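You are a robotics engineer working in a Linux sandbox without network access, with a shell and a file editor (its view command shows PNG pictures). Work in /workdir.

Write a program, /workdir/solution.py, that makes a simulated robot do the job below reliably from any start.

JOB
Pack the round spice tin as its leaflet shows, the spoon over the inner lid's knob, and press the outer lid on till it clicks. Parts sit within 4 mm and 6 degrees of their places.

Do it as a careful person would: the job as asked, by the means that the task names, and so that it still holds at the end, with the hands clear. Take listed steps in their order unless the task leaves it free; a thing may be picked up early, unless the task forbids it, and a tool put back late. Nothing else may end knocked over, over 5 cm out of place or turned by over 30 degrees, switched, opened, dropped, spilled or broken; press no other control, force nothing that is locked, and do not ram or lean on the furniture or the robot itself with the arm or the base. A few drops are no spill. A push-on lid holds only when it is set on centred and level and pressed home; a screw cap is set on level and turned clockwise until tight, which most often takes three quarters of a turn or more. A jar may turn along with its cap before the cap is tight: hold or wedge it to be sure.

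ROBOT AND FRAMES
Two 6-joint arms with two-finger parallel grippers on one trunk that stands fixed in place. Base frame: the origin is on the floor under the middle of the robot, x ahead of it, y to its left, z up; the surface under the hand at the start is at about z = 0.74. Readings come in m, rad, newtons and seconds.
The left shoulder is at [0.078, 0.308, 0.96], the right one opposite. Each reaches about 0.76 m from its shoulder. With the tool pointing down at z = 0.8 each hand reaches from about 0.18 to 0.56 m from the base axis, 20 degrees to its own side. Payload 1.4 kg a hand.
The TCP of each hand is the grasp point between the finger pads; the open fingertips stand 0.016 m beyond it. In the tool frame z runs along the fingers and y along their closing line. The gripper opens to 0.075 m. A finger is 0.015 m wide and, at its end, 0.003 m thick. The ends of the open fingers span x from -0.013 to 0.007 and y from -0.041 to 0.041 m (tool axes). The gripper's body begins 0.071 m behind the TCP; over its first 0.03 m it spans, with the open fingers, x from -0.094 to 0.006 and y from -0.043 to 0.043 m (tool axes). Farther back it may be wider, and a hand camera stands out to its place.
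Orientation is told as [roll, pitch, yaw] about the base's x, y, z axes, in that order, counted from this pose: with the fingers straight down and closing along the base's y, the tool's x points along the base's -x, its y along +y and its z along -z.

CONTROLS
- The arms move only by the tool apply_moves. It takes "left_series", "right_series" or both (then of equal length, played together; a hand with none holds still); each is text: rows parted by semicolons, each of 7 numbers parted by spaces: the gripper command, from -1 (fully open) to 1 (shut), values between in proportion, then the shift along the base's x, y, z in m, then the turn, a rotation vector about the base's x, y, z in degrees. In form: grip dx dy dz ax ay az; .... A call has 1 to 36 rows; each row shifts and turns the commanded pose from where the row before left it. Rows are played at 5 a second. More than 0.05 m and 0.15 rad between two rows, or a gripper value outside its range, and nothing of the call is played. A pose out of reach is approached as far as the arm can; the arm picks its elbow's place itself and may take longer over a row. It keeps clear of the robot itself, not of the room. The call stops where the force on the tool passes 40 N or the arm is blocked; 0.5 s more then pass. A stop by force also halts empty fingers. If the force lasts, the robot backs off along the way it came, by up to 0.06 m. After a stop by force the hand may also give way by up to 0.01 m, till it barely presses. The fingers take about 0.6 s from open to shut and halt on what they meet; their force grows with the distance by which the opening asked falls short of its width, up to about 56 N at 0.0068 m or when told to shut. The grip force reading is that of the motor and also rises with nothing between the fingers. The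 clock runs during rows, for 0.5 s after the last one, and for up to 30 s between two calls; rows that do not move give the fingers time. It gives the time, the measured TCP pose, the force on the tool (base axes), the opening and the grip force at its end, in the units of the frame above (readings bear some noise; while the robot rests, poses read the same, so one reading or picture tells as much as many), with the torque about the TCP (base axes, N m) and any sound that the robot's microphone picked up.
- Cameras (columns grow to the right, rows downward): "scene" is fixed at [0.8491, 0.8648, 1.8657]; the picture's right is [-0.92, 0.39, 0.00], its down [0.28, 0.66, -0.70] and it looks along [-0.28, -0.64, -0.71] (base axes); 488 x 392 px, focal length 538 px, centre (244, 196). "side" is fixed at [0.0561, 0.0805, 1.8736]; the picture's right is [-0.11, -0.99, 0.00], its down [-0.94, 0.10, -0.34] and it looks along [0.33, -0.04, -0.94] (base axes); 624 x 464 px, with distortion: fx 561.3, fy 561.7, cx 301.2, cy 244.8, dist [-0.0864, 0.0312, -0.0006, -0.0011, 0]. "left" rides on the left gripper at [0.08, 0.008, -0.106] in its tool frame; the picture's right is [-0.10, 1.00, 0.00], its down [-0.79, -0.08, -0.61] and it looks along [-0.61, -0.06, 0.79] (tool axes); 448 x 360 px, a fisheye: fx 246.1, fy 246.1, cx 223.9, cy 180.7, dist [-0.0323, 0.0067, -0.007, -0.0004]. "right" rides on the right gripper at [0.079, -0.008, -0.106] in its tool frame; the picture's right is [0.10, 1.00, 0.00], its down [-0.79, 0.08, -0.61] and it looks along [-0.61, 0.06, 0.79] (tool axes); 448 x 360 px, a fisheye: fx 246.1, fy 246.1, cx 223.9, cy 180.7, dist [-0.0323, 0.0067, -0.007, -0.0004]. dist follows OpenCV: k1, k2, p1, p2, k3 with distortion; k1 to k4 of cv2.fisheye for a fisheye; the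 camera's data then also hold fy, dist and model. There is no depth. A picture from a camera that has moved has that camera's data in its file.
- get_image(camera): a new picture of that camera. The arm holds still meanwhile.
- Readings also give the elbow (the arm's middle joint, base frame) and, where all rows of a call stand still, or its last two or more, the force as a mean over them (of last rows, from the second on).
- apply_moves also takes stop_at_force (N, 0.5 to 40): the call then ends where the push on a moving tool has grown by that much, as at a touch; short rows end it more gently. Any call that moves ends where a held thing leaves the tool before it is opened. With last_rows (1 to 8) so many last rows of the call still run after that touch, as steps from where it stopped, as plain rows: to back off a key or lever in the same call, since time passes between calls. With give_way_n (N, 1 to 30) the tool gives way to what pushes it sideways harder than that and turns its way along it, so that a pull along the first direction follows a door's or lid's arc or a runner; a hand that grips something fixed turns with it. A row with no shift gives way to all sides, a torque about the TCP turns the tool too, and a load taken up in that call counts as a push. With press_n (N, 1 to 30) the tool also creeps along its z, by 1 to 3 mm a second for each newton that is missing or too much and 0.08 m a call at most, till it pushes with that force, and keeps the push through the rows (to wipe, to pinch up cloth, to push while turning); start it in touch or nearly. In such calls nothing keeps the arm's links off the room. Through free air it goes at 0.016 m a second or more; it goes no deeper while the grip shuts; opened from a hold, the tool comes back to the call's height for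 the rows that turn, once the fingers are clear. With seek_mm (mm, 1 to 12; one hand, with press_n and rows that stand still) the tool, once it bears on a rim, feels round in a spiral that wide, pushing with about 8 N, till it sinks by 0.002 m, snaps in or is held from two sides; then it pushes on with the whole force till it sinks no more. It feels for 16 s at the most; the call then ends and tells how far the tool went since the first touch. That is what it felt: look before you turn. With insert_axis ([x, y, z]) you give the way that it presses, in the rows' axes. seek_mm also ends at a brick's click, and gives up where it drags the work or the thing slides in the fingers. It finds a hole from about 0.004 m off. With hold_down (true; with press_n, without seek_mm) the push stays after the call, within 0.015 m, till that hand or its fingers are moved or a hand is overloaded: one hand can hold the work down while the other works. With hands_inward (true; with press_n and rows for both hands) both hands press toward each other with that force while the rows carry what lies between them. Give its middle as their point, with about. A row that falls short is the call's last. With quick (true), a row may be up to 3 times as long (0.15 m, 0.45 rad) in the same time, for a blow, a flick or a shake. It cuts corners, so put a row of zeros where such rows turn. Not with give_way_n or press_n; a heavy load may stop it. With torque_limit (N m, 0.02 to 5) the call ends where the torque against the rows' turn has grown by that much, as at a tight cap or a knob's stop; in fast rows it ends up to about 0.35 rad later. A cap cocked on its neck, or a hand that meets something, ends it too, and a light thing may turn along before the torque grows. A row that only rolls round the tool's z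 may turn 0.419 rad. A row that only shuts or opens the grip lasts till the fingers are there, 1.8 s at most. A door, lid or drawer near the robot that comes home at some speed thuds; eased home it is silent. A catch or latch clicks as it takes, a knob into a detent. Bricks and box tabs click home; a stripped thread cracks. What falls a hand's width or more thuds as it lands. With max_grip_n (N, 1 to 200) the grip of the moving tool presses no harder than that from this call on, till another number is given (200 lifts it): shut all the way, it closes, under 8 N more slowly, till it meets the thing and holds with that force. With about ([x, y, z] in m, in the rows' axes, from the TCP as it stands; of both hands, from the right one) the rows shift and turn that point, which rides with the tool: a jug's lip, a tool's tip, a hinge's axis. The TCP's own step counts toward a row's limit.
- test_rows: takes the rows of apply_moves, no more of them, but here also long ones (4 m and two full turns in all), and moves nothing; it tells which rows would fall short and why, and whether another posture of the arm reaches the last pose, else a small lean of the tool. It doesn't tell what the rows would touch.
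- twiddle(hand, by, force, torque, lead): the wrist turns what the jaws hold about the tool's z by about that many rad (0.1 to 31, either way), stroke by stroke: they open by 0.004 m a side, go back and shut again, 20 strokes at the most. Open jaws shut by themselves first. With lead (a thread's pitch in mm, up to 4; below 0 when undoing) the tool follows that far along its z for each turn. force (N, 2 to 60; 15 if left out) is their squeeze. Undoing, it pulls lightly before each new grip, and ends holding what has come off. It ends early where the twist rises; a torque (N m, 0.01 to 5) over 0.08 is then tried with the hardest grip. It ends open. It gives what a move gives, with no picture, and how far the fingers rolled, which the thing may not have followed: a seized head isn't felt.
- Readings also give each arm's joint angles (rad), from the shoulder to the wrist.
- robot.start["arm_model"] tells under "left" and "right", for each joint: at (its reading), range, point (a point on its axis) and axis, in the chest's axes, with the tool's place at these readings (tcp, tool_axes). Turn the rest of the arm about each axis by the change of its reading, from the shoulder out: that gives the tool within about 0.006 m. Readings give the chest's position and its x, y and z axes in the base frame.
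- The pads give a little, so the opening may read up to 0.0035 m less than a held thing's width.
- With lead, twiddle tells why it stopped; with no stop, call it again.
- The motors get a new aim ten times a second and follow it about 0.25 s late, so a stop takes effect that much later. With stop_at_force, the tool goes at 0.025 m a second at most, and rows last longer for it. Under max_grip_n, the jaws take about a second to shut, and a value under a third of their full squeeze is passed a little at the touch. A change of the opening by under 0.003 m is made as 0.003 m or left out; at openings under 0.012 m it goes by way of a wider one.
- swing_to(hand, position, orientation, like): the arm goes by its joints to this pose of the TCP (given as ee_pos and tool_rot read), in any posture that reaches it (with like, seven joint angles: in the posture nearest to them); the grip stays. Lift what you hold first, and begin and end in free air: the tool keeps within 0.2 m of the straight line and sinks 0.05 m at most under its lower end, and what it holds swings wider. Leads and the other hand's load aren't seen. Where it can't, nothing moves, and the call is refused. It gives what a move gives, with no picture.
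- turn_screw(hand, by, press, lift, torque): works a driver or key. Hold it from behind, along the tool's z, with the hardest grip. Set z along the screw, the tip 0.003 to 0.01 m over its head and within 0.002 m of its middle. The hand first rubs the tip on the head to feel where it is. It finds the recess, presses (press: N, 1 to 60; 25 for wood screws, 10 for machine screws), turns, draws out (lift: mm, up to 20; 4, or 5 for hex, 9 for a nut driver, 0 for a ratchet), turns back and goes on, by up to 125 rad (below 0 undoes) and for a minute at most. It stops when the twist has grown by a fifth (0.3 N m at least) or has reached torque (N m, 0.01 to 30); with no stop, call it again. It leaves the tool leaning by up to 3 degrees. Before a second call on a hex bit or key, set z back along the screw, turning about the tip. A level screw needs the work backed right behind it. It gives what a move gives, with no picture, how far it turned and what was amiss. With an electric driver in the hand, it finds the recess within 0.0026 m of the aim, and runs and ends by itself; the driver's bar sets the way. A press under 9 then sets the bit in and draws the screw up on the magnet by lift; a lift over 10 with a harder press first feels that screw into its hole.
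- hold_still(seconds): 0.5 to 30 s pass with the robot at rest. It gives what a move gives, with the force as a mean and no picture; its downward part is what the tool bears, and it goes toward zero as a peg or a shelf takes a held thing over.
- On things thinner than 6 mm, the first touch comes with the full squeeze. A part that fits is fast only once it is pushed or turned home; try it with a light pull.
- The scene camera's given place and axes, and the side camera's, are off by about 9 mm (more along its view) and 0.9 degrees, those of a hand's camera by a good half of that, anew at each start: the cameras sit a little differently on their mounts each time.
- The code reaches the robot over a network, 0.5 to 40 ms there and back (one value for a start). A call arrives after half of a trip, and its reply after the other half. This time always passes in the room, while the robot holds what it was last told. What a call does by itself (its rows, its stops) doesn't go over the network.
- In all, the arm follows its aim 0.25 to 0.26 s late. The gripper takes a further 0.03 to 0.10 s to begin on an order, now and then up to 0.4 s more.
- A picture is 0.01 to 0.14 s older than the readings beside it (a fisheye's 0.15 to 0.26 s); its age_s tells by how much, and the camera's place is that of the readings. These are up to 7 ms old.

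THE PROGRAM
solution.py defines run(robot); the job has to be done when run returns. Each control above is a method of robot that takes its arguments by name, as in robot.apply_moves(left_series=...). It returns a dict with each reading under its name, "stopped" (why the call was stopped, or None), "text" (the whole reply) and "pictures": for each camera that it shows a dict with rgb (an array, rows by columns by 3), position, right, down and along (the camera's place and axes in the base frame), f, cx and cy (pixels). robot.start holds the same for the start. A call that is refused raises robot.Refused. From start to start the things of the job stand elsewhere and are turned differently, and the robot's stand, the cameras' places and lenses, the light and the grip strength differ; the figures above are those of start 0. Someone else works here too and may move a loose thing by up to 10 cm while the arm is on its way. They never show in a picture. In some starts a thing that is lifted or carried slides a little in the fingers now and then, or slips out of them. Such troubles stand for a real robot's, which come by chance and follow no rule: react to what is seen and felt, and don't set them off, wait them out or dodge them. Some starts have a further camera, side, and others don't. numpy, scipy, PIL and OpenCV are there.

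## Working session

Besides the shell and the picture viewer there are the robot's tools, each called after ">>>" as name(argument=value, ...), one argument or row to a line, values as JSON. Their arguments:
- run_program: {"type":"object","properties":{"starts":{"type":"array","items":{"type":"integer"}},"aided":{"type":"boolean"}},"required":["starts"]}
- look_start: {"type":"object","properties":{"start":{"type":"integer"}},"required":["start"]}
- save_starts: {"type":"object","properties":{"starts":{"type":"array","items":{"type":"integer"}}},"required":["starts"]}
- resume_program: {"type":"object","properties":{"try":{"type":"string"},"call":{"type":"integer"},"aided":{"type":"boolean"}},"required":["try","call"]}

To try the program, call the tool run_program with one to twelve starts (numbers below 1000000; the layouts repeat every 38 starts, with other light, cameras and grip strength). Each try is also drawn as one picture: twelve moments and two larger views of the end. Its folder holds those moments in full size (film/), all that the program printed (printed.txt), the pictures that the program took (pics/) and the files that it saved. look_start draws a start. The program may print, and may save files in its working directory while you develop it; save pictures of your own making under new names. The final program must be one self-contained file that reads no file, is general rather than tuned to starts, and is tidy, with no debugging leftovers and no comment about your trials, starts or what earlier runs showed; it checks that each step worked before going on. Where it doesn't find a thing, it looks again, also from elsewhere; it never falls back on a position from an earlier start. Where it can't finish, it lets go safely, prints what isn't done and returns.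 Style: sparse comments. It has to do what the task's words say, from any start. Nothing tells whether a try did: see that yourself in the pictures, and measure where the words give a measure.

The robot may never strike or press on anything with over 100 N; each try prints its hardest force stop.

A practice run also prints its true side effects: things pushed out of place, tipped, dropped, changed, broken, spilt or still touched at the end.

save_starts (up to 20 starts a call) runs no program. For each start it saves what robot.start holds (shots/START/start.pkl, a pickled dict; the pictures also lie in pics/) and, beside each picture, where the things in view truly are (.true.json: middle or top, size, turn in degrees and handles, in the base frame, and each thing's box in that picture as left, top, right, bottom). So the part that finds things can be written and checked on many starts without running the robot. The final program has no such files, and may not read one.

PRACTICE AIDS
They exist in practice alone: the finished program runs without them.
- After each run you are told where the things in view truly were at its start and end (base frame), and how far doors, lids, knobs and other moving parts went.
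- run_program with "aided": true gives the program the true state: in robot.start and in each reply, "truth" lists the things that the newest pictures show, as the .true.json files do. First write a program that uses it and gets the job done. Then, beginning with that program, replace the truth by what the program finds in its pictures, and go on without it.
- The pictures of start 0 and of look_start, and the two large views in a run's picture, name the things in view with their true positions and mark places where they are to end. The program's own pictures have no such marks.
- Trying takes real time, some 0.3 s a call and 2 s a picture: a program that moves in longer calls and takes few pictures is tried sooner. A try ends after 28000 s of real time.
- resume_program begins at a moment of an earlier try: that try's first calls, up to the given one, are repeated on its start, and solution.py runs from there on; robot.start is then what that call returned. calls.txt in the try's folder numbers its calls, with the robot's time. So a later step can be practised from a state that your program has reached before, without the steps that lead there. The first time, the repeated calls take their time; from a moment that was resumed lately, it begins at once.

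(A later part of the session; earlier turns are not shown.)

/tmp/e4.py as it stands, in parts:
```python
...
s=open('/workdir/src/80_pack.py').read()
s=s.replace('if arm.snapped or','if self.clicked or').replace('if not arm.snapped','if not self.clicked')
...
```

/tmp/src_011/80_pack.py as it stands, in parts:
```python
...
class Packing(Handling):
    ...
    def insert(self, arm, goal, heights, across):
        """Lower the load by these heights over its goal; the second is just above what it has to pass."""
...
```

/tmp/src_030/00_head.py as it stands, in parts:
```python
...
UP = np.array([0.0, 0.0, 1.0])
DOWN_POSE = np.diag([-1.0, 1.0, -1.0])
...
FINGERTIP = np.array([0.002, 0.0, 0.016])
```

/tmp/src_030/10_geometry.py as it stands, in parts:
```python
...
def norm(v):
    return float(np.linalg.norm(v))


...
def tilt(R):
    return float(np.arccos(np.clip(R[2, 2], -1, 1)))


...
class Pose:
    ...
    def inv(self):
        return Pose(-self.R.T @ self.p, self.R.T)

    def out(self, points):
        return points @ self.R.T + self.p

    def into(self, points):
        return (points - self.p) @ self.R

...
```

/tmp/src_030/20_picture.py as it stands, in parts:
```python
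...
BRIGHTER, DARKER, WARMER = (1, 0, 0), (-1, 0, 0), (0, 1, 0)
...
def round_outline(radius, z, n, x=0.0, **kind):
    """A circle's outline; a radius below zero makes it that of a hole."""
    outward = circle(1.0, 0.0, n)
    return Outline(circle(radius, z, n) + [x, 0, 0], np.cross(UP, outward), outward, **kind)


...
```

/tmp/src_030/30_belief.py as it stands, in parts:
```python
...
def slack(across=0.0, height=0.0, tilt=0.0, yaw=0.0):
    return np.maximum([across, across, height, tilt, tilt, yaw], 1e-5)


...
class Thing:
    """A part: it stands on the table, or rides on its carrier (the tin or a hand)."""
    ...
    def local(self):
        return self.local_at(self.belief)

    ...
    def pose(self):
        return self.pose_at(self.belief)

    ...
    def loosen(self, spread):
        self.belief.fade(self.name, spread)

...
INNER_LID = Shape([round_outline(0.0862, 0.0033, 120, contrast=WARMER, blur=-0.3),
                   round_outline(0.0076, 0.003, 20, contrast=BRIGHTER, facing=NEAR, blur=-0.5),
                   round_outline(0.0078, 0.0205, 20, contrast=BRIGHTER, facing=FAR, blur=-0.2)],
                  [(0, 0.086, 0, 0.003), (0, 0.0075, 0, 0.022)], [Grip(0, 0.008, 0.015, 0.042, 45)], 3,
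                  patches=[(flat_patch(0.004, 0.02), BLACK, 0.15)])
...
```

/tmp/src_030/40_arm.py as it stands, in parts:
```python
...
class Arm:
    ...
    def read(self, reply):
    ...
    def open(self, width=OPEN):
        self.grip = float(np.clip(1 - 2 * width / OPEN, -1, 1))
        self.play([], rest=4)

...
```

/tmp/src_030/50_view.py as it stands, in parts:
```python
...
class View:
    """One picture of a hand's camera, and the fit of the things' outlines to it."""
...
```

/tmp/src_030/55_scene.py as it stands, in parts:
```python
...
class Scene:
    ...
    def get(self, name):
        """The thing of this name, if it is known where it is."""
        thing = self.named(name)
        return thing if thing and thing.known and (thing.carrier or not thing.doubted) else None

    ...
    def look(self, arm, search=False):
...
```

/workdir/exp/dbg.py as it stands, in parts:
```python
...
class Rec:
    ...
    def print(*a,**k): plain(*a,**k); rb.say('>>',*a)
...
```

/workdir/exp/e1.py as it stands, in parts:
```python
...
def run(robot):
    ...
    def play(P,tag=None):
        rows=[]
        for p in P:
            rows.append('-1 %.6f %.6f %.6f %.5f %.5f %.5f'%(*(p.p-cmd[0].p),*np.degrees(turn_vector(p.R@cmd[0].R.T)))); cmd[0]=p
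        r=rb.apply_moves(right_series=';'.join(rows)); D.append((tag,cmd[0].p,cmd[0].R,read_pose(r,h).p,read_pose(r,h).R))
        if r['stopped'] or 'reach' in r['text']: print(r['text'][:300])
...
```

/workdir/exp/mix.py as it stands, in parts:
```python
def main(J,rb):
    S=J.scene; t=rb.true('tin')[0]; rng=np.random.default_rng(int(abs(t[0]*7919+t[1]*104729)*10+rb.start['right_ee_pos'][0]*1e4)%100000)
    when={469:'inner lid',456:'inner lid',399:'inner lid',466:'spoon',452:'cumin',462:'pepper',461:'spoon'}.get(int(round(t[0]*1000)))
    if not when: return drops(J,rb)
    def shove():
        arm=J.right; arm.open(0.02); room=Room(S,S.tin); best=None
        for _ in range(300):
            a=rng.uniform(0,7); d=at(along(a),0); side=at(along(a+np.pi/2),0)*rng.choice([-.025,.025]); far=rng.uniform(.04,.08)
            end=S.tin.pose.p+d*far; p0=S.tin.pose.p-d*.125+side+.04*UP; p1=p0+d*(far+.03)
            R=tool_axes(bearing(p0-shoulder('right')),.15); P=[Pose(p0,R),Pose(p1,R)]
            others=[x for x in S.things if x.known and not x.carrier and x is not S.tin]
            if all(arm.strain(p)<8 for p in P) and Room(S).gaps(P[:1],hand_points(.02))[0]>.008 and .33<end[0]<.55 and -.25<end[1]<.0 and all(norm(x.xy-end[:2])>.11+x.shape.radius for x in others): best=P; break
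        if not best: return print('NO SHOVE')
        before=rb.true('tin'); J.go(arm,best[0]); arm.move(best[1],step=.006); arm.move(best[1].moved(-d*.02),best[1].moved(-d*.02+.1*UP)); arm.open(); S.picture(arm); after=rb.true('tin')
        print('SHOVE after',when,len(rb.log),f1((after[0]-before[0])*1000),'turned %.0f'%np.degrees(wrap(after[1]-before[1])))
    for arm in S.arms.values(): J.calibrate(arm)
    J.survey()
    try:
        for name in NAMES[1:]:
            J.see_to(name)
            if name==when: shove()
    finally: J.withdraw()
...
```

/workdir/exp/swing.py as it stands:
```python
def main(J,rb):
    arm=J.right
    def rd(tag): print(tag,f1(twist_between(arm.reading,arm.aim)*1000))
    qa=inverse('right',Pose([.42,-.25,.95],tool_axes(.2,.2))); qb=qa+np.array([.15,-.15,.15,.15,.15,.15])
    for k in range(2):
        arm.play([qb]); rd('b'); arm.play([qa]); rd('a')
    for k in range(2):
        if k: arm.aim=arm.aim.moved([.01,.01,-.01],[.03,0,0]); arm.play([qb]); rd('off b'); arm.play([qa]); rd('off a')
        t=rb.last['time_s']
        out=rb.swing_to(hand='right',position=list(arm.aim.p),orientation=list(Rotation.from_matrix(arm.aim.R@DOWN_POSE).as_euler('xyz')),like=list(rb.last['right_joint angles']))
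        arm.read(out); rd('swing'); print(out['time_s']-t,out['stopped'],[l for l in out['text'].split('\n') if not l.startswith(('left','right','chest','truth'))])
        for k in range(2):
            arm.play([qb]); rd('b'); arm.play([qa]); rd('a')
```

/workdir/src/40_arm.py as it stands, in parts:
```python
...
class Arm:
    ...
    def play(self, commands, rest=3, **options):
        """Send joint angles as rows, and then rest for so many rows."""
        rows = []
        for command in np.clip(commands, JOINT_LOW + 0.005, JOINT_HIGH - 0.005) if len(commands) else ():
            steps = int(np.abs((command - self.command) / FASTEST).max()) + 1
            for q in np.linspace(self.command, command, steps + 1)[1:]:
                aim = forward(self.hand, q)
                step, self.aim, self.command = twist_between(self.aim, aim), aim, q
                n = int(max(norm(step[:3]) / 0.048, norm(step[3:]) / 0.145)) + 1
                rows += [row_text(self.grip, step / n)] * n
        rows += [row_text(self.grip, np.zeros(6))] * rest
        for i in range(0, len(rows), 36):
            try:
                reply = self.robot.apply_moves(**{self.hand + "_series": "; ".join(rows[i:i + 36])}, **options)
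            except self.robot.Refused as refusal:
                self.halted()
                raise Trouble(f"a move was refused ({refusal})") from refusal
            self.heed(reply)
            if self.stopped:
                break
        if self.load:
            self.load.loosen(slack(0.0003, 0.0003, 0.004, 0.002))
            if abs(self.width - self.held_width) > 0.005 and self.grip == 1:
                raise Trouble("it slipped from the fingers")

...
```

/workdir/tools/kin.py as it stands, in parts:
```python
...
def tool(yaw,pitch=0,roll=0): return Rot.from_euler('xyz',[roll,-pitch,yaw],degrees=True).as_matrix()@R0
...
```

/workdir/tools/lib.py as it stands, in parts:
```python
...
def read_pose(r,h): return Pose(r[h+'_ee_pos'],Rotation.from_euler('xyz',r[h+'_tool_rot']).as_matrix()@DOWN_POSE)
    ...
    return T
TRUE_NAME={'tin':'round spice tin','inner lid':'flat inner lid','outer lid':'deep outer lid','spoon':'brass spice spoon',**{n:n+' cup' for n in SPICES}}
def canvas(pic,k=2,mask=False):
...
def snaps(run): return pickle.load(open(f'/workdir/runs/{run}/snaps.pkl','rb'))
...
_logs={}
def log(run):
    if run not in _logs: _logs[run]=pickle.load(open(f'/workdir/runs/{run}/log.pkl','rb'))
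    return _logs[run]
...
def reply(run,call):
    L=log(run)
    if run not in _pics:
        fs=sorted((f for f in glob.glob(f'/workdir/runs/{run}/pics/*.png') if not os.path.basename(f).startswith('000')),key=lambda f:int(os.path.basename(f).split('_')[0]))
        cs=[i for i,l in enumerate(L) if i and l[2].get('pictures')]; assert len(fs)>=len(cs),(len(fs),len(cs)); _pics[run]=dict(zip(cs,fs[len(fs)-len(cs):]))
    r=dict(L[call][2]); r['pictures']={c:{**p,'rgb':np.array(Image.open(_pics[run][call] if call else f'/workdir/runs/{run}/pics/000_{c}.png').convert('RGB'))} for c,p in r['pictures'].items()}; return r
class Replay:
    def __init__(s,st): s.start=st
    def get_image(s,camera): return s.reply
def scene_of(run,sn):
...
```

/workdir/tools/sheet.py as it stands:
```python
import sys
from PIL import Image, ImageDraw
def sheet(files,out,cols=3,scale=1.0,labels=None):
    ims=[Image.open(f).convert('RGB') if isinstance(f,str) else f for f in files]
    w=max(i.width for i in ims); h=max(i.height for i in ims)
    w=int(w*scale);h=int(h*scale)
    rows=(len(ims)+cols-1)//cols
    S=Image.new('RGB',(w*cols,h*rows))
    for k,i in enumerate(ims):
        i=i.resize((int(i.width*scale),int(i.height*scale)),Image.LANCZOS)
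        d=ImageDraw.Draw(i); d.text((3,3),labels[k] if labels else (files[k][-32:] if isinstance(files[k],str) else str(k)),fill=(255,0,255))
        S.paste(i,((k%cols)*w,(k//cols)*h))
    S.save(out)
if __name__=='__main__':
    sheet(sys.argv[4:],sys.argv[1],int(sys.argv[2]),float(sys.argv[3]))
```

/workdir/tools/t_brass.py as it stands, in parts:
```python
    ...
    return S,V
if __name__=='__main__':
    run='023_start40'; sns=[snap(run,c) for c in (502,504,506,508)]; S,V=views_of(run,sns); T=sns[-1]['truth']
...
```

```bash
cd /workdir; cp /tmp/solution_030.py solution.py; for s in 134 118; do echo == $s; grep -n "" runs/032_start$s/trace.txt | awk '/PLAN inner/{p=1} p' | head -62 | cut -d: -f2- | cut -c1-150; done
```

```text
== 134
281 PLAN inner lid right cost 2.3 pitch 0 turned -1 yaw 14 x 0.000 spot None
283   mv travel miss [ -3.5   0.9  -3.9] z 66 Fz 0.4
284 r check<take<fetch       inner est[-182.9 -236.1   0.8] m1.00/0.78 err[  0.1  -1.1   0.8] t0 F[ -1.1  -0.2   0.4] w41.6 0.3s 
285   mv take miss [ -1.0   0.4  -2.3] z 28 Fz 0.1
286 r check<take<fetch       inner est[-182.9 -236.1   0.8] m1.00/0.85 err[  0.1  -1.1   0.8] t0 F[  0.5   0.2   0.1] w41.6 0.3s 
287   mv take miss [ -0.2   0.2  -0.1] z 8 Fz 0.5
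289   mv take miss [  0.3   0.9   1.3] z 74 Fz -1.3
290 r take<fetch             inner est[-181.9 -227.9  74.1] m0.97/0.84 tilt0.9 err[  1.1  -0.9   3.1] t1 F[ -0.4  -0.5  -1.3] w14.8 0.4s 
291   mv travel miss [  0.8  -0.8  -0.6] z 80 Fz -2.6
292 r sight_tin              inner est[  3.7  99.5  80.4] m0.88/0.93 tilt0.2 err[ -1.3   0.5   2.4] t0 F[ -2.3  -2.0  -2.6] w14.8 0.2s 
293   mv travel miss [ -0.2  -3.7  -6.2] z 61 Fz -1.4
294 r                        inner est[  1.0  -3.3  62.3] m0.81/0.87 tilt0.3 err[ -1.0  -0.3   2.3] t0 F[ -0.6  -1.0  -1.4] w14.8 0.1s 
295   mv settle miss [  1.4  -0.3   1.6] z 62 Fz -1.4
296   mv settle miss [  1.0   0.3   1.1] z 61 Fz -1.3
297   mv settle miss [ -2.7   0.1  -1.6] z 59 Fz -1.3
298   mv settle miss [  0.6   0.1   0.7] z 61 Fz -1.2
299 r align<pass_edge        inner est[  0.0   0.5  61.5] m0.80/1.00 tilt0.0 err[ -1.0   0.5   2.5] t0 F[ -1.0  -0.3  -1.2] w14.8 0.1s 
300   mv pass_edg miss [  0.0   0.1  -0.7] z 48 Fz 0.2
301   mv land miss [ -0.6   0.0   0.9] z 46 Fz 1.0
303   mv release miss [ -0.5  -0.4   2.9] z 111 Fz -1.6
304 r release                inner est[ -0.1  -0.8  47.1] m0.96/0.87 err[ -0.1  -0.8   1.1] t0 F[  0.2   0.0  -1.6] w27.0 0.1s 
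304 PLAN spoon right cost 12.3 pitch 8 turned -130 yaw 137 x 0.000 spot [ 0.3754836  -0.00381219  0.74      ]
306   mv travel miss [ -0.2   1.0  -1.1] z 61 Fz 0.5
307 r check<take<fetch       spoon est[-174.1 -26.2   1.3] m0.80/0.78 err[  0.4  -0.7   1.3] t0 yaw0.1 F[  0.1  -0.5   0.5] w46.9 0.1s 
308   mv take miss [ -2.4  -0.4   0.0] z 23 Fz 0.2
309 r check<take<fetch       spoon est[-174.1 -26.2   1.3] m0.73/0.85 err[  0.4  -0.7   1.3] t0 yaw0.1 F[ -0.5   0.1   0.2] w46.9 0.1s 
310   mv take miss [ -1.6  -0.1  -0.4] z 2 Fz 0.8
312   mv take miss [  1.7  -0.6   3.4] z 75 Fz -0.7
313 r take<fetch             spoon est[-175.2 -27.3  75.6] m0.97/0.98 tilt2.0 err[  0.4   0.2   2.6] t1 yaw-1.4 F[ -1.0   0.9  -0.7] w23.6 0.5s 
314   mv travel miss [  1.8   0.1  -0.7] z 54 Fz -0.1
315 r set_down<fetch         spoon est[-85.0 193.4  55.3] m0.93/0.98 tilt0.2 err[ -0.2  -0.5   2.3] t2 yaw-1.1 F[  0.1   0.0  -0.1] w23.6 0.1s 
316   mv land miss [  0.3  -0.6  -0.9] z 4 Fz 1.0
317 r land<set_down          spoon est[-85.6 192.6   4.9] m0.83/1.00 tilt0.1 err[ -0.8  -1.4   1.9] t1 yaw-1.3 F[  0.9  -0.7   1.0] w23.6 0.1s 
318   mv land miss [  0.1  -0.5   1.2] z 1 Fz 3.1
320   mv release miss [  0.8   0.1   1.7] z 58 Fz -0.5
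321 r release<set_down<fetch spoon est[-85.2 192.7   0.9] m0.88/0.98 err[ -0.4  -1.2   0.9] t0 yaw-0.1 F[ -0.2   0.7  -0.5] w41.6 0.5s 
321 PLAN spoon right cost 7.0 pitch 0 turned 0 yaw 33 x 0.024 spot None
323   mv travel miss [  1.2  -1.7  -0.3] z 62 Fz 0.7
324 r check<take<fetch       spoon est[-85.3 192.8   1.0] m0.98/-1.00 err[ -0.5  -1.2   1.0] t0 yaw-0.2 F[  0.8  -0.1   0.7] w28.9 0.1s 
325   mv take miss [ -0.3  -0.7  -1.5] z 21 Fz 0.6
326 r check<take<fetch       spoon est[-85.6 192.8   1.1] m0.91/-1.00 err[ -0.7  -1.1   1.1] t0 yaw-0.3 F[  0.0  -0.8   0.6] w28.9 0.1s 
327   mv take miss [ -1.4  -1.4  -0.9] z 1 Fz 0.9
329   mv take miss [ -0.4  -0.3   2.3] z 74 Fz -1.7
330 r take<fetch             spoon est[-86.4 191.5  74.9] m0.91/-1.00 tilt0.3 err[ -0.6  -1.4   1.9] t0 yaw-0.3 F[  0.2  -0.4  -1.7] w8.9 0.3s 
331   mv travel miss [  0.3  -0.1  -0.9] z 78 Fz 0.2
332 r                        spoon est[  0.8  -0.5  78.8] m0.88/0.95 tilt0.2 err[ -0.3  -0.0   0.8] t0 yaw-0.1 F[ -1.3   0.2   0.2] w8.9 0.4s 
333   mv settle miss [  0.5  -0.0   0.5] z 73 Fz -0.8
334 r align<pass_edge        spoon est[ -0.2  -0.8  72.9] m0.84/0.95 tilt0.2 err[ -0.3  -0.3   0.9] t0 yaw-0.1 F[  3.0  -0.1  -0.8] w8.9 0.4s 
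335   mv pass_edg miss [  0.7  -0.1  -2.2] z 58 Fz 0.4
336   mv land miss [ -0.4  -0.0  -2.7] z 51 Fz 0.7
337 r land                   spoon est[ -0.6  -0.9  51.2] m0.95/0.91 tilt0.2 err[ -0.6  -0.4   0.2] t0 yaw-0.2 F[  1.5   0.3   0.7] w8.9 0.4s 
338   mv land miss [ -0.2   0.2   0.1] z 48 Fz 3.1
340   mv release miss [ -1.1   0.3   2.3] z 107 Fz -1.0
341 r release                spoon est[ -0.6  -1.0  49.7] m0.97/0.86 err[  0.3  -0.5   0.7] t0 yaw-0.4 F[  0.1  -0.7  -1.0] w21.1 0.4s 
341 PLAN outer lid right cost 0.6 pitch 8 turned -6 yaw 14 x 0.000 spot None
343   mv travel miss [  3.7   0.3  -1.2] z 97 Fz 1.0
344 r check<take<fetch       outer est[ 27.2 -223.3   0.7] m0.96/0.95 err[  0.2  -0.3   0.7] t0 F[ -1.1  -0.1   1.0] w58.0 0.1s 
345   mv take miss [  0.6   0.2  -1.1] z 57 Fz 0.8
346 r check<take<fetch       outer est[ 27.3 -223.4   0.6] m0.94/0.90 err[  0.3  -0.4   0.6] t0 F[ -0.6   0.5   0.8] w58.0 0.1s 
347   mv take miss [ -0.5   0.2   0.4] z 36 Fz -0.1
349   mv take miss [ -4.6   1.1  -2.4] z 70 Fz -3.2
350 r take<fetch             outer est[ 22.6 -217.1  70.1] m0.93/0.96 tilt1.4 err[ -0.4  -1.1   4.1] t1 F[  0.4   0.1  -3.2] w30.8 0.1s 
== 118
367 PLAN inner lid right cost 1.5 pitch 8 turned -32 yaw 36 x 0.000 spot None
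369   mv travel miss [ -4.7   0.4  -1.4] z 69 Fz 0.5
370 r check<take<fetch       inner est[-85.3 -284.4   0.9] m1.00/-1.00 err[ -0.3  -1.4   0.9] t0 F[ -0.1   0.4   0.5] w42.3 0.1s 
371   mv take miss [ -4.5   1.0  -1.4] z 29 Fz 1.2
372 r check<take<fetch       inner est[-85.4 -284.4   0.9] m0.99/-1.00 err[ -0.4  -1.4   0.9] t0 F[  0.1   0.9   1.2] w42.3 0.1s 
373   mv settle miss [ -1.4   0.5  -0.6] z 30 Fz -0.3
374   mv take miss [ -2.3  -0.1  -1.1] z 7 Fz 0.7
376 !! stopped in row 7 (right hand): the held thing left the tool; the commanded pose is now the measured one ['stopped in row 7 (right hand): the he
376 >> inner lid: it slipped from the fingers
377   mv note_los miss [  1.7  -0.3   1.4] z 115 Fz -0.4
379   mv travel miss [  0.0  -1.7  -0.9] z 127 Fz 0.2
381 r look_from<inspect<sear inner est[-85.1 -287.1   1.0] m0.99/0.88 err[ -0.1  -1.1   1.0] t0 F[ -2.1  -0.5  -0.1] w75.0 0.6s 
382   mv travel miss [ -1.0  -2.4   1.5] z 116 Fz -0.1
383 r look_from<inspect<sear inner est[-84.7 -287.0   1.0] m0.97/0.76 err[  0.3  -1.0   1.0] t0 F[  1.2   0.6  -0.1] w75.0 0.4s 
383 NUDGE salt [ -2.3   0.2  -0.4]
385   mv travel miss [ -1.1  -0.7  -3.2] z 76 Fz -0.9
386 r check<nudge<nudge      salt  est[  2.2  -0.1   4.4] m0.82/0.90 err[  2.2  -1.1   0.4] t0 F[ -2.5  -1.3  -0.9] w22.1 0.4s 
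387   mv settle miss [ -0.9  -0.9  -3.4] z 48 Fz 0.1
388   mv settle miss [  0.6   0.0   0.2] z 52 Fz -1.3
389   mv settle miss [ -1.0  -0.3  -2.0] z 38 Fz 0.4
390   mv settle miss [  0.0  -0.2   1.2] z 41 Fz -0.4
392   mv settle miss [  1.3  -0.9   1.5] z 41 Fz 0.1
393   mv settle miss [  0.4  -0.7   0.8] z 40 Fz 3.9
394   mv settle miss [  0.9  -0.5   1.3] z 41 Fz 1.6
395   mv settle miss [  0.8  -0.1   1.1] z 41 Fz 3.6
397   mv nudge miss [ -2.3  -0.4  -0.8] z 88 Fz -0.5
398 r nudge<nudge<tidy       salt  est[  3.4  -0.7   4.4] m0.72/0.49 err[  1.4  -0.7   0.4] t0 F[  0.0   0.3  -0.5] w21.6 0.3s 
398 NUDGE salt [ -3.4   0.7  -0.4]
400   mv travel miss [  1.2   0.3  -2.5] z 77 Fz 0.7
401 r check<nudge<nudge      salt  est[  3.5  -0.7   4.4] m0.65/0.89 err[  1.5  -0.7   0.4] t0 F[ -1.4  -1.4   0.7] w21.6 0.4s 
402   mv settle miss [ -0.8   1.2  -2.4] z 49 Fz 0.1
403   mv settle miss [ -1.4   0.0  -2.6] z 37 Fz 0.8
404   mv settle miss [  0.2   0.2   1.5] z 41 Fz -1.4
406   mv settle miss [  2.4  -1.1   1.8] z 41 Fz -0.1
407   mv settle miss [  2.1   0.2   1.2] z 41 Fz 2.8
408   mv settle miss [  1.9  -0.1   1.0] z 41 Fz 5.1
409   mv settle miss [  1.9  -0.1   1.0] z 41 Fz 5.7
411   mv nudge miss [ -2.0  -0.4  -0.6] z 83 Fz -1.4
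412 r nudge<nudge<tidy       salt  est[  4.0   1.4   4.4] m0.76/0.69 err[  2.0   0.4   0.4] t0 F[ -0.6  -0.4  -1.4] w21.7 0.5s 
412 NUDGE salt [ -4.0  -1.4  -0.4]
414   mv travel miss [ -1.3  -0.6  -2.5] z 77 Fz 0.6
415 r check<nudge<nudge      salt  est[  4.1   1.3   4.4] m0.72/0.67 err[  2.1   0.3   0.4] t0 F[ -1.5  -1.8   0.6] w21.7 0.5s 
416   mv settle miss [ -1.6   0.7  -3.1] z 49 Fz 0.5
417   mv settle miss [ -2.3   0.5  -3.7] z 48 Fz -1.3
418   mv settle miss [ -1.6  -0.1  -0.0] z 52 Fz -0.8
419   mv settle miss [ -2.1  -0.2  -2.3] z 37 Fz 0.7
420   mv settle miss [ -0.8  -0.0   0.0] z 40 Fz 0.2
422   mv settle miss [  2.7  -0.7   1.6] z 41 Fz -1.0
423   mv settle miss [  0.9  -0.6   1.6] z 41 Fz -0.3
424   mv settle miss [ -0.6  -0.4   1.3] z 41 Fz 1.1
426   mv nudge miss [ -1.0   0.2   0.3] z 91 Fz -1.1
427 r nudge<nudge<tidy       salt  est[  1.2  -0.0   4.4] m0.71/0.67 err[  1.2  -0.0   0.4] t0 F[ -0.7   0.7  -1.1] w21.9 0.3s 
427 NUDGE cumin [ -2.9  -2.6   0.0]
429   mv travel miss [ -2.2   2.8  -0.8] z 78 Fz -0.7
430 r check<nudge<nudge      cumin est[ 60.6  -3.2   3.9] m0.87/0.51 err[  1.6  -0.2  -0.1] t0 F[ -1.8  -1.0  -0.7] w21.9 0.5s 
431   mv settle miss [ -2.0   1.2  -0.8] z 50 Fz 0.5
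432   mv settle miss [ -1.2   0.9  -0.1] z 39 Fz 0.5
434   mv settle miss [  0.4   1.1  -0.3] z 39 Fz -0.7
435   mv settle miss [ -0.6  -0.3  -0.6] z 39 Fz 0.5
437   mv nudge miss [ -0.1  -0.1   0.2] z 89 Fz -1.0
438 r nudge<nudge<tidy       cumin est[ 59.5  -5.2   3.9] m0.76/0.52 err[  1.5  -1.2  -0.1] t0 F[  0.4   0.2  -1.0] w21.9 0.5s 
438 NUDGE coriander [ -0.0  -2.6   0.0]
```

```bash
cd /workdir; export OMP_NUM_THREADS=1 OPENBLAS_NUM_THREADS=1; cat runs/031_start134/pics/$(ls runs/031_start134/pics | grep right.json | tail -1); sed -n '/^class Thing/,/^# In the leaflet/p' src/30_belief.py; sed -n '/^INNER_LID/,/^OUTER_LID/p' src/30_belief.py; sed -n '/^def in_sight/,/^def peaks/p' src/50_view.py; sed -n '/^def camera_mount/,/^$/p' src/*.py; sed -n '/^def slack/,/^$/p' src/*.py
```

```text
{"position": [0.3713, -0.2225, 0.9889], "right": [-0.2978, 0.9546, 0.0009], "down": [0.6715, 0.2089, 0.7109], "along": [0.6785, 0.2122, -0.7033], "f": 246.1, "cx": 223.9, "cy": 180.7, "fy": 246.1, "dist": [-0.0323, 0.0067, -0.007, -0.0004], "model": "fisheye", "age_s": 0.216}class Thing:
    """A part: it stands on the table, or rides on its carrier (the tin or a hand)."""

    def __init__(self, belief, name, shape):
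        self.belief, self.name, self.shape = belief, name, shape
        self.carrier = self.rest = None
        self.doubted = self.fallen = self.tumbled = False
        self.sightings, self.colours = 0, []

    @property
    def known(self):
        return self.rest is not None

    @property
    def astray(self):
        """It rides in a tin that is no longer where it was."""
        return isinstance(self.carrier, Thing) and self.carrier.doubted

    @property
    def trusted(self):
        return self.known and not (self.astray if self.carrier else self.doubted)

    @property
    def turn_known(self):
        return self.belief.spread(self.name)[5] < 0.06

    @property
    def outlines(self):
        if self.fallen:
            return self.shape.fallen
        if self.carrier is None:
            return self.shape.outlines
        return self.shape.held if isinstance(self.carrier, Arm) else self.shape.packed

    @property
    def keys(self):
        return [self.name] + (self.carrier.keys if self.carrier else [])

    def local_at(self, values):
        return self.rest @ Pose(values[self.name][:3], turn(values[self.name][3:]))

    def pose_at(self, values):
        return self.carrier.pose_at(values) @ self.local_at(values) if self.carrier else self.local_at(values)

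    @property
    def local(self):
        return self.local_at(self.belief)

    @property
    def pose(self):
        return self.pose_at(self.belief)

    @property
    def xy(self):
        return self.pose.p[:2]

    @property
    def frame(self):
        """The pose, without the turn about its own axis if the thing is round and stands."""
        return self.pose if self.shape is SPOON or self.fallen else Pose(self.pose.p)

    @property
    def hull(self):
        return self.pose.out(self.shape.hull)

    def put(self, pose, spread, carrier=None, fallen=False):
        self.carrier, self.rest, self.fallen = carrier, carrier.pose.inv() @ pose if carrier else pose, fallen
        self.belief.reset(self.name, spread)

    def loosen(self, spread):
        self.belief.fade(self.name, spread)

    def hides(self, points, eye):
        """Which of the points (base frame) this thing hides from the eye."""
        pose = self.pose
        P, E = pose.into(points), pose.into(eye)
        ray, hidden = E - P, np.zeros(len(P), bool)
        rise = np.maximum(ray[:, 2], 1e-6)
        for x, radius, bottom, top in self.shape.solids:
            start = P[:, :2] - [x, 0]
            first, last = np.clip((bottom - P[:, 2]) / rise, 0, 1), np.clip((top - P[:, 2]) / rise, 0, 1)
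            nearest = np.clip(-(start * ray[:, :2]).sum(1) / ((ray[:, :2] ** 2).sum(1) + 1e-12), first, last)
            through = np.linalg.norm(start + nearest[:, None] * ray[:, :2], axis=1) < radius + 0.0015
            if self.shape is TIN:
                leaves = np.linalg.norm(start + last[:, None] * ray[:, :2], axis=1) > radius - 0.003
                through = np.where(np.linalg.norm(start, axis=1) < radius, leaves, through)
            hidden |= through & (P[:, 2] < top - 0.002)
        return hidden


NEAR, FAR = (0.0, 1), (-1, 0.15)
FLOOR, TIN_INSIDE = 0.004, 0.088
TIN = Shape([round_outline(0.0902, 0.056, 140, contrast=(WARMER, (0.25, 0, 0)))], [(0, 0.090, 0, 0.056)])
# In the leaflet's order: the colour features against the table, and the contrast from the spice to steel.
INNER_LID = Shape([round_outline(0.0862, 0.0033, 120, contrast=WARMER, blur=-0.3),
                   round_outline(0.0076, 0.003, 20, contrast=BRIGHTER, facing=NEAR, blur=-0.5),
                   round_outline(0.0078, 0.0205, 20, contrast=BRIGHTER, facing=FAR, blur=-0.2)],
                  [(0, 0.086, 0, 0.003), (0, 0.0075, 0, 0.022)], [Grip(0, 0.008, 0.015, 0.042, 45)], 3,
                  patches=[(flat_patch(0.004, 0.02), BLACK, 0.15)])
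INNER_LID.packed = [round_outline(0.0862, 0.002, 120, contrast=DARKER)] + INNER_LID.outlines[1:]
OUTER_LID = Shape([round_outline(0.0898, 0.0249, 100, contrast=WARMER, facing=(-0.45, 1), blur=-0.25),
def in_sight(picture, camera, points, things):
    """Which points (base frame) a picture from this camera pose can show."""
    C = camera.into(points)
    clear = picture.shows(picture.pixels(C)) & (C[:, 2] > 0.01)
    share = np.clip((BEAM_TOP - points[:, 2]) / np.maximum(camera.p[2] - points[:, 2], 1e-3), 0, 1)
    clear &= points[:, 0] + share * (camera.p[0] - points[:, 0]) > BEAM_FRONT
    for thing in things:
        if thing.known and clear.any():
            clear &= ~thing.hides(points, camera.p)
    return clear


def peaks(points, votes, least, apart, most):
def camera_mount(hand):
    s = SIDE[hand]
    look = unit(np.array([-0.6094, 0.06 * s, 0.7906]))
    right = np.array([0.0979 * s, 0.9952, 0.0])
    right = unit(right - look * (look @ right))
    return Pose([0.0795, -0.0079 * s, -0.107], np.stack([right, np.cross(look, right), look], 1))

def slack(across=0.0, height=0.0, tilt=0.0, yaw=0.0):
    return np.maximum([across, across, height, tilt, tilt, yaw], 1e-5)
```

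```bash
cd /workdir; export OMP_NUM_THREADS=1 OPENBLAS_NUM_THREADS=1; cat > tools/t_drift.py <<'E'
from lib import *
def pictures(run):
    calls=[l.split() for l in open(f'/workdir/runs/{run}/calls.txt')]
    ims=[c for c in calls if c[3]=='get_image']
    fs=sorted((f for f in glob.glob(f'/workdir/runs/{run}/pics/*.png') if not os.path.basename(f).startswith('000')),key=lambda f:int(os.path.basename(f).split('_')[0]))
    return [(int(c[0]),float(c[1]),f) for c,f in zip(ims,fs[len(fs)-len(ims):])]
def replay(aided,run,t0,t1,quiet=False):
    sn=[s for s in snaps(aided) if s['arms']['right']['load']=='inner lid'][0]
    S,arm=scene_of(aided,sn); rb=S.robot; r0=reply(aided,0); d=r0['pictures']['right']
    cam=lambda d: Pose(d['position'],Rotation.from_matrix(np.array([d['right'],d['down'],d['along']]).T).as_matrix())
    nominal=read_pose(r0,'right').inv()@cam(d); last=None; lid=S.inner
    S.tin.loosen(slack(.0015))
    for c in S.cups: c.loosen(slack(.002))
    for call,t,f in pictures(run):
        if not t0<=t<=t1: continue
        d=json.load(open(f[:-4]+'.json')); d['rgb']=np.array(Image.open(f).convert('RGB')); tool=cam(d)@nominal.inv()
        arm.read({'right_ee_pos':tool.p,'right_tool_rot':Rotation.from_matrix(tool.R@DOWN_POSE).as_euler('xyz'),'right_grip_width':arm.width,'right_wrist_force':[0,0,0],'right_joint angles':np.insert(arm.q,2,0)})
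        for _ in range(call-last-1 if last else 0): lid.loosen(slack(0.0003,0.0003,0.004,0.002))
        last=call; rb.reply={'pictures':{'right':d}}; v=S.look(arm)
        print('%d hand-tin %s lid-tin %s knob in hand %s tilt %.1f match lid %.2f tin %.2f share %.2f tin %s'%(t,(arm.pose.out(FINGERTIP)-S.tin.pose.p)*1000,(lid.pose.p-S.tin.pose.p)*1000,arm.pose.into(lid.pose.out(.008*UP))*1000,np.degrees(tilt(lid.pose.R)),v.match.get(lid,-1),v.match.get(S.tin,-1),v.share.get(S.tin,0),S.tin.pose.p[:2]*1000))
np.set_printoptions(precision=1)
if __name__=='__main__':
    replay('032_start134','031_start134',586,680); print(); replay('032_start118','030_start118',600,660)
E
cd tools; python3 t_drift.py
```

```text
587 hand-tin [-180.6 -227.4   83.6] lid-tin [-182.  -227.2   75.5] knob in hand [ 3.5  0.3 16. ] tilt 0.8 match lid 0.96 tin 0.88 share 0.71 tin [ 461.3 -197.6]
593 hand-tin [  3.3 101.7  86.5] lid-tin [  1.7 101.5  78.5] knob in hand [ 3.6  0.2 16. ] tilt 0.7 match lid 0.90 tin 0.93 share 0.33 tin [ 461.4 -197.8]
596 hand-tin [ 1.9 -1.8 73.6] lid-tin [ 0.2 -2.  65.4] knob in hand [ 3.6  0.2 16.2] tilt 0.3 match lid 0.81 tin 0.91 share 0.25 tin [ 461.8 -197.7]
602 hand-tin [ 0.4  0.3 67.4] lid-tin [-1.5 -0.  59.3] knob in hand [ 3.8  0.1 16. ] tilt 0.4 match lid 0.83 tin 0.97 share 0.26 tin [ 461.6 -197.6]
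604 hand-tin [ 1.8  0.7 68.9] lid-tin [ 0.   0.3 60.8] knob in hand [ 3.8  0.1 16.1] tilt 0.1 match lid 0.78 tin 1.00 share 0.34 tin [ 461.7 -197.6]
607 hand-tin [ 1.9  1.2 69.3] lid-tin [-3.8 -2.  61.5] knob in hand [ 9.1 -1.8 15.8] tilt 5.4 match lid 0.78 tin 0.96 share 0.32 tin [ 461.7 -197.5]
614 hand-tin [ 6.6  3.5 69.2] lid-tin [-3.  -1.7 61.4] knob in hand [13.2 -2.7 16.8] tilt 4.1 match lid 0.79 tin 0.78 share 0.14 tin [ 461.5 -197.5]
621 hand-tin [12.3  7.5 69.3] lid-tin [ 2.3  2.1 62.2] knob in hand [13.2 -2.7 16.8] tilt 0.6 match lid 0.20 tin 0.83 share 0.25 tin [ 461.4 -197.5]
631 hand-tin [12.3  7.5 69.2] lid-tin [ 9.6  7.1 63.7] knob in hand [ 4.3  0.2 13.9] tilt 5.4 match lid 0.75 tin 0.12 share 0.24 tin [ 461.4 -197.5]
639 hand-tin [12.3  7.5 69.2] lid-tin [ 9.3  7.7 64.6] knob in hand [ 4.6  0.6 13. ] tilt 5.6 match lid 0.70 tin 0.16 share 0.32 tin [ 461.4 -197.5]
647 hand-tin [12.3  7.5 69.2] lid-tin [ 9.2  7.5 64.9] knob in hand [ 4.7  0.4 12.6] tilt 5.6 match lid 0.70 tin 0.20 share 0.32 tin [ 461.4 -197.5]
658 hand-tin [12.3  7.5 69.2] lid-tin [ 9.2  7.5 65.1] knob in hand [ 4.8  0.4 12.5] tilt 5.7 match lid 0.72 tin 0.18 share 0.32 tin [ 461.4 -197.5]
668 hand-tin [12.2  7.4 69.1] lid-tin [ 9.1  7.4 65. ] knob in hand [ 4.8  0.3 12.5] tilt 5.9 match lid 0.72 tin 0.20 share 0.32 tin [ 461.4 -197.5]
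677 hand-tin [12.2  7.4 69.1] lid-tin [ 9.2  7.3 65. ] knob in hand [ 4.7  0.2 12.5] tilt 6.0 match lid 0.72 tin 0.11 share 0.32 tin [ 461.4 -197.5]

601 hand-tin [ -87.2 -282.    80.3] lid-tin [ -86.  -282.5   75.4] knob in hand [ 0.7  0.3 13.1] tilt 3.4 match lid 0.63 tin 0.00 share 0.14 tin [385.  -68.2]
606 hand-tin [53.5 40.3 84.7] lid-tin [54.3 40.9 78.1] knob in hand [ 0.9  0.1 14.7] tilt 0.2 match lid 0.71 tin 0.97 share 0.23 tin [382.2 -66.4]
609 hand-tin [-2.8 -0.7 70.7] lid-tin [-2.4 -0.1 64.1] knob in hand [ 1.2  0.3 14.7] tilt 0.1 match lid 0.69 tin 0.89 share 0.26 tin [382.1 -66.3]
612 hand-tin [-1.5 -1.3 66.3] lid-tin [-1.4 -0.8 59.9] knob in hand [ 1.4  0.3 14.5] tilt 0.2 match lid 0.59 tin 0.81 share 0.34 tin [381.9 -66. ]
617 hand-tin [-0.6 -1.4 67. ] lid-tin [-0.8 -0.8 60.7] knob in hand [ 1.6  0.6 14.4] tilt 0.6 match lid 0.61 tin 0.87 share 0.34 tin [381.9 -66. ]
620 hand-tin [-1.2 -0.5 69.1] lid-tin [-0.6  0.3 63.2] knob in hand [ 0.9  0.3 14.1] tilt 1.0 match lid 0.56 tin 0.84 share 0.31 tin [381.9 -65.9]
627 hand-tin [ 3.6  2.3 68.2] lid-tin [ 4.3  3.  62.2] knob in hand [ 0.5  0.2 14.1] tilt 2.8 match lid 0.63 tin 0.69 share 0.32 tin [382.  -65.9]
634 hand-tin [ 7.6  6.6 66.9] lid-tin [ 8.3  7.3 60.5] knob in hand [ 0.8  0.1 14.4] tilt 2.0 match lid 0.68 tin 0.60 share 0.39 tin [381.9 -65.9]
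639 hand-tin [12.2  9.2 64.6] lid-tin [14.2 10.8 58.6] knob in hand [-0.4  0.1 13.7] tilt 0.8 match lid 0.69 tin 0.47 share 0.56 tin [381.9 -65.9]
641 hand-tin [11.6 10.4 63.9] lid-tin [13.7 12.1 57.9] knob in hand [-0.5  0.2 13.7] tilt 0.5 match lid 0.66 tin 0.57 share 0.40 tin [382.  -65.9]
644 hand-tin [11.   9.8 65.4] lid-tin [13.  11.5 59.4] knob in hand [-0.5  0.2 13.7] tilt 0.3 match lid 0.66 tin 0.83 share 0.39 tin [381.9 -65.9]
651 hand-tin [12.  10.1 65.3] lid-tin [14.  11.9 59.3] knob in hand [-0.5  0.3 13.7] tilt 0.3 match lid 0.66 tin 0.64 share 0.38 tin [381.8 -65.8]
656 hand-tin [11.1 11.8 65.5] lid-tin [13.1 13.6 59.5] knob in hand [-0.5  0.3 13.7] tilt 0.3 match lid 0.65 tin 0.87 share 0.38 tin [381.8 -65.8]
```

```bash
cd /workdir; export OMP_NUM_THREADS=1 OPENBLAS_NUM_THREADS=1; sed -n '/^def round_outline/,/^$/p' src/20_picture.py; sed -n '/^class Outline/,/^def round_outline/p' src/20_picture.py; sed -n '/^OUTER_LID = /,/^BOWL/p' src/30_belief.py | head -12; cat > tools/t_lid.py <<'E'
from lib import *
import t_drift,lib
FARHALF=[round_outline(0.0862,0.0033,120,contrast=WARMER,blur=-0.3,facing=(-1,float(os.environ.get('F',0.0))))]+INNER_LID.outlines[1:]
mode=['A']; nref=[0,0]
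_out=Thing.outlines.fget
TINS=[None]
def outlines(t):
    if t.shape is INNER_LID and isinstance(t.carrier,Arm) and norm(t.xy-TINS[0].xy)<.03:
        if mode[0]=='B': return FARHALF
        if mode[0]=='C': return []
    return _out(t)
Thing.outlines=property(outlines)
_rf=View.refit
def refit(v,t,s):
    p=t.local.p.copy(); _rf(v,t,s)
    if t.shape is INNER_LID and norm(t.xy-TINS[0].xy)<.03: nref[0]+=1; nref[1]+=norm(t.local.p-p)>1e-6
View.refit=refit
_so=scene_of
def so(r,s): S,a=_so(r,s); TINS[0]=S.tin; return S,a
t_drift.scene_of=so
def seq(run):
    SN=snaps(run); held=[s for s in SN if s['arms']['right']['load']=='inner lid']
    if not held: return []
    S,arm=so(run,held[0]); L=log(run); out=[]; by={s['call']:s for s in SN}; c=held[0]['call']
    if S.inner.fallen or not S.tin.known: return []
    while c<len(L):
        n,k,r=L[c]
        if n=='get_image':
            s=by.get(c)
            if s:
                if s['arms']['right']['load']!='inner lid' or s['hand']!='right': break
                S.robot.reply=reply(run,c); v=S.look(arm); T=s['truth']
                if norm(S.inner.xy-S.tin.xy)<.03 and 'flat inner lid' in s['fresh']:
                    e=(S.inner.xy-S.tin.xy)-(np.array(T['flat inner lid']['centre'][:2])-T['round spice tin']['centre'][:2])
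                    out.append((norm(e)*1000,np.degrees(tilt(S.inner.pose.R)),T['flat inner lid']['tilt'],v.match.get(S.inner,np.nan)))
        elif 'right_series' in k or k.get('hand')=='right':
            arm.read(r)
            if n=='apply_moves': S.inner.loosen(slack(0.0003,0.0003,0.004,0.002))
        c+=1
    return out
if sys.argv[1]=='bad':
    for m in 'B':
        mode[0]=m; print(m); t_drift.replay('032_start134','031_start134',595,622); t_drift.replay('032_start118','030_start118',608,642)
else:
    runs=[os.path.basename(os.path.dirname(f)) for f in sorted(glob.glob('/workdir/runs/0[23]*/snaps.pkl'))]; runs=[r for r in runs if r[:3]>='019'][int(sys.argv[1])::2]
    R={m:[] for m in 'ABC'}; N={m:np.zeros(2) for m in 'ABC'}
    for run in runs:
        try:
            for m in 'ABC':
                mode[0]=m; nref[:]=0,0; o=seq(run); R[m]+=[(run,*x) for x in o]; N[m]+=nref
        except Exception as e: print(run,'skip',repr(e)[:60])
        lib._logs.clear()
    pickle.dump((R,N),open(f'/tmp/lid{sys.argv[1]}.pkl','wb'))
E
cd tools; python3 t_lid.py bad; (timeout 520 python3 t_lid.py 0 | tail -3) & (timeout 520 python3 t_lid.py 1 | tail -3); wait
cat > /tmp/lidsum.py <<'E'
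import pickle,numpy as np
D=[pickle.load(open(f'/tmp/lid{i}.pkl','rb')) for i in (0,1)]
for m in D[0][0]:
    rows=D[0][0][m]+D[1][0][m]; X=np.array([r[1:] for r in rows]); te=np.abs(X[:,1]-X[:,2])
    print(m,len(X),'err rms %.2f p95 %.2f max %.1f | tilt err rms %.2f max %.1f | match p5 %.2f med %.2f | refits'%(np.sqrt((X[:,0]**2).mean()),np.percentile(X[:,0],95),X[:,0].max(),np.sqrt((te**2).mean()),te.max(),np.nanpercentile(X[:,3],5),np.nanmedian(X[:,3])),D[0][1][m]+D[1][1][m],'true tilt max',X[:,2].max(),[(r[0],round(r[1],1)) for r in rows if r[1]>3][:6])
E
python3 /tmp/lidsum.py 2>/dev/null
```

```text
def round_outline(radius, z, n, x=0.0, **kind):
    """A circle's outline; a radius below zero makes it that of a hole."""
    outward = circle(1.0, 0.0, n)
    return Outline(circle(radius, z, n) + [x, 0, 0], np.cross(UP, outward), outward, **kind)

class Outline:
    """Points of an edge in a body's frame, with its direction there and the way out across it.

    contrast weighs the change of the colour features outward (of several the strongest counts, None takes
    any change), and blur shifts the edge, in pixels. facing bounds how squarely a point may face the eye,
    going by the way out or by the normals of the faces that meet there. An outline that does not tell
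    helps a fit, but is no evidence that the thing is there. A thin one is a line rather than a step.
    """

    def __init__(self, points, tangents, outward, contrast=None, facing=(-1, 1), blur=0.0,
                 tells=True, normals=None, thin=False):
        self.points, self.tangents, self.outward, self.thin = points, tangents, outward, thin
        self.normals = np.array([np.broadcast_to(normal, points.shape) for normal in normals or [outward]])
        self.contrast, self.facing, self.blur, self.tells = contrast, facing, blur, tells

    def only(self, keep):
        part = copy.copy(self)
        part.points, part.tangents, part.outward = self.points[keep], self.tangents[keep], self.outward[keep]
        part.normals = self.normals[:, keep]
        return part

    def faces(self, eye):
        way = unit(eye[..., None, :] - self.points)
        facing = np.max([(way * normal).sum(-1) for normal in self.normals], 0)
        return (facing >= self.facing[0]) & (facing <= self.facing[1])


def round_outline(radius, z, n, x=0.0, **kind):
OUTER_LID = Shape([round_outline(0.0898, 0.0249, 100, contrast=WARMER, facing=(-0.45, 1), blur=-0.25),
                   round_outline(0.0872, 0.0286, 100, facing=(-1, -0.45), blur=-0.1),
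                   round_outline(0.0935, 0.0122, 100, contrast=WARMER, facing=(-0.1, 1)),
                   round_outline(0.0150, 0.0487, 32, contrast=BRIGHTER, facing=FAR)],
                  [(0, 0.094, 0, 0.012), (0, 0.090, 0, 0.030), (0, 0.015, 0, 0.050)],
                  [Grip(0, 0.036, 0.030, 0.058, 56)], 3, patches=[(flat_patch(0.011, 0.049), BLACK, 0.15)])
BOWL, BRASS = 0.055, (-0.75, 1.1, 0.76)
B
596 hand-tin [ 1.7 -2.2 73.4] lid-tin [ 0.  -2.4 65.1] knob in hand [ 3.6  0.3 16.3] tilt 0.2 match lid 0.80 tin 0.88 share 0.35 tin [ 462.5 -197.6]
602 hand-tin [ 0.   0.6 67.7] lid-tin [-1.8  0.3 59.6] knob in hand [ 3.9  0.1 16. ] tilt 0.3 match lid 0.82 tin 0.76 share 0.33 tin [ 462.  -197.3]
604 hand-tin [ 1.7  0.8 69.1] lid-tin [-0.1  0.4 61. ] knob in hand [ 3.8  0.1 16.1] tilt 0.2 match lid 0.79 tin 0.96 share 0.32 tin [ 462.  -197.3]
607 hand-tin [ 1.8  1.2 69.5] lid-tin [-3.9 -2.  61.7] knob in hand [ 9.1 -1.7 15.8] tilt 5.4 match lid 0.78 tin 0.91 share 0.31 tin [ 461.9 -197.3]
614 hand-tin [ 6.2  3.5 69.5] lid-tin [-3.5 -1.7 61.7] knob in hand [13.2 -2.8 16.8] tilt 4.2 match lid 0.80 tin 0.67 share 0.10 tin [ 461.8 -197.3]
621 hand-tin [12.2  7.4 69.4] lid-tin [ 2.1  2.  62.3] knob in hand [13.2 -2.8 16.8] tilt 0.7 match lid 0.25 tin 0.82 share 0.24 tin [ 461.6 -197.3]
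609 hand-tin [-3.1 -0.4 71.1] lid-tin [-4.2 -1.7 63.8] knob in hand [ 4.  -0.4 15. ] tilt 3.2 match lid 0.66 tin 0.84 share 0.35 tin [383.2 -66.6]
612 hand-tin [-2.7 -0.5 66.3] lid-tin [-4.8 -1.8 59.5] knob in hand [ 4.6  0.2 14.5] tilt 2.4 match lid 0.88 tin 0.43 share 0.30 tin [383.2 -66.6]
617 hand-tin [-1.9 -0.5 67.1] lid-tin [-4.6 -1.9 60.4] knob in hand [ 5.2  0.5 14.2] tilt 2.5 match lid 0.81 tin 0.00 share 0.06 tin [383.2 -66.7]
620 hand-tin [-2.5  0.5 69.3] lid-tin [-4.7 -1.1 63.1] knob in hand [ 5.   0.  13.8] tilt 3.4 match lid 0.68 tin 0.19 share 0.11 tin [383.2 -66.8]
627 hand-tin [ 3.2  2.8 68.3] lid-tin [ 0.7  1.1 62.4] knob in hand [ 4.8  0.1 13.7] tilt 0.5 match lid 0.57 tin 0.59 share 0.26 tin [382.9 -66.5]
634 hand-tin [ 7.3  7.1 67. ] lid-tin [ 8.2  7.8 60.8] knob in hand [ 0.5  0.  14.2] tilt 2.2 match lid 0.72 tin 0.65 share 0.31 tin [382.5 -66.5]
639 hand-tin [12.   9.5 64.6] lid-tin [13.8 11.1 58.5] knob in hand [-0.3  0.2 13.8] tilt 0.5 match lid 0.68 tin 0.57 share 0.56 tin [382.4 -66.4]
641 hand-tin [11.3 10.5 63.8] lid-tin [13.2 12.3 57.7] knob in hand [-0.4  0.3 13.8] tilt 0.3 match lid 0.65 tin 0.53 share 0.39 tin [382.4 -66.5]
A 151 err rms 1.21 p95 1.98 max 2.8 | tilt err rms 0.40 max 1.0 | match p5 0.67 med 0.82 | refits [0. 0.] true tilt max 3.0 []
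B 151 err rms 1.21 p95 1.98 max 2.9 | tilt err rms 0.40 max 1.3 | match p5 0.66 med 0.89 | refits [0. 0.] true tilt max 3.0 []
C 151 err rms 1.16 p95 2.04 max 2.7 | tilt err rms 0.53 max 2.6 | match p5 nan med nan | refits [0. 0.] true tilt max 3.0 []
```

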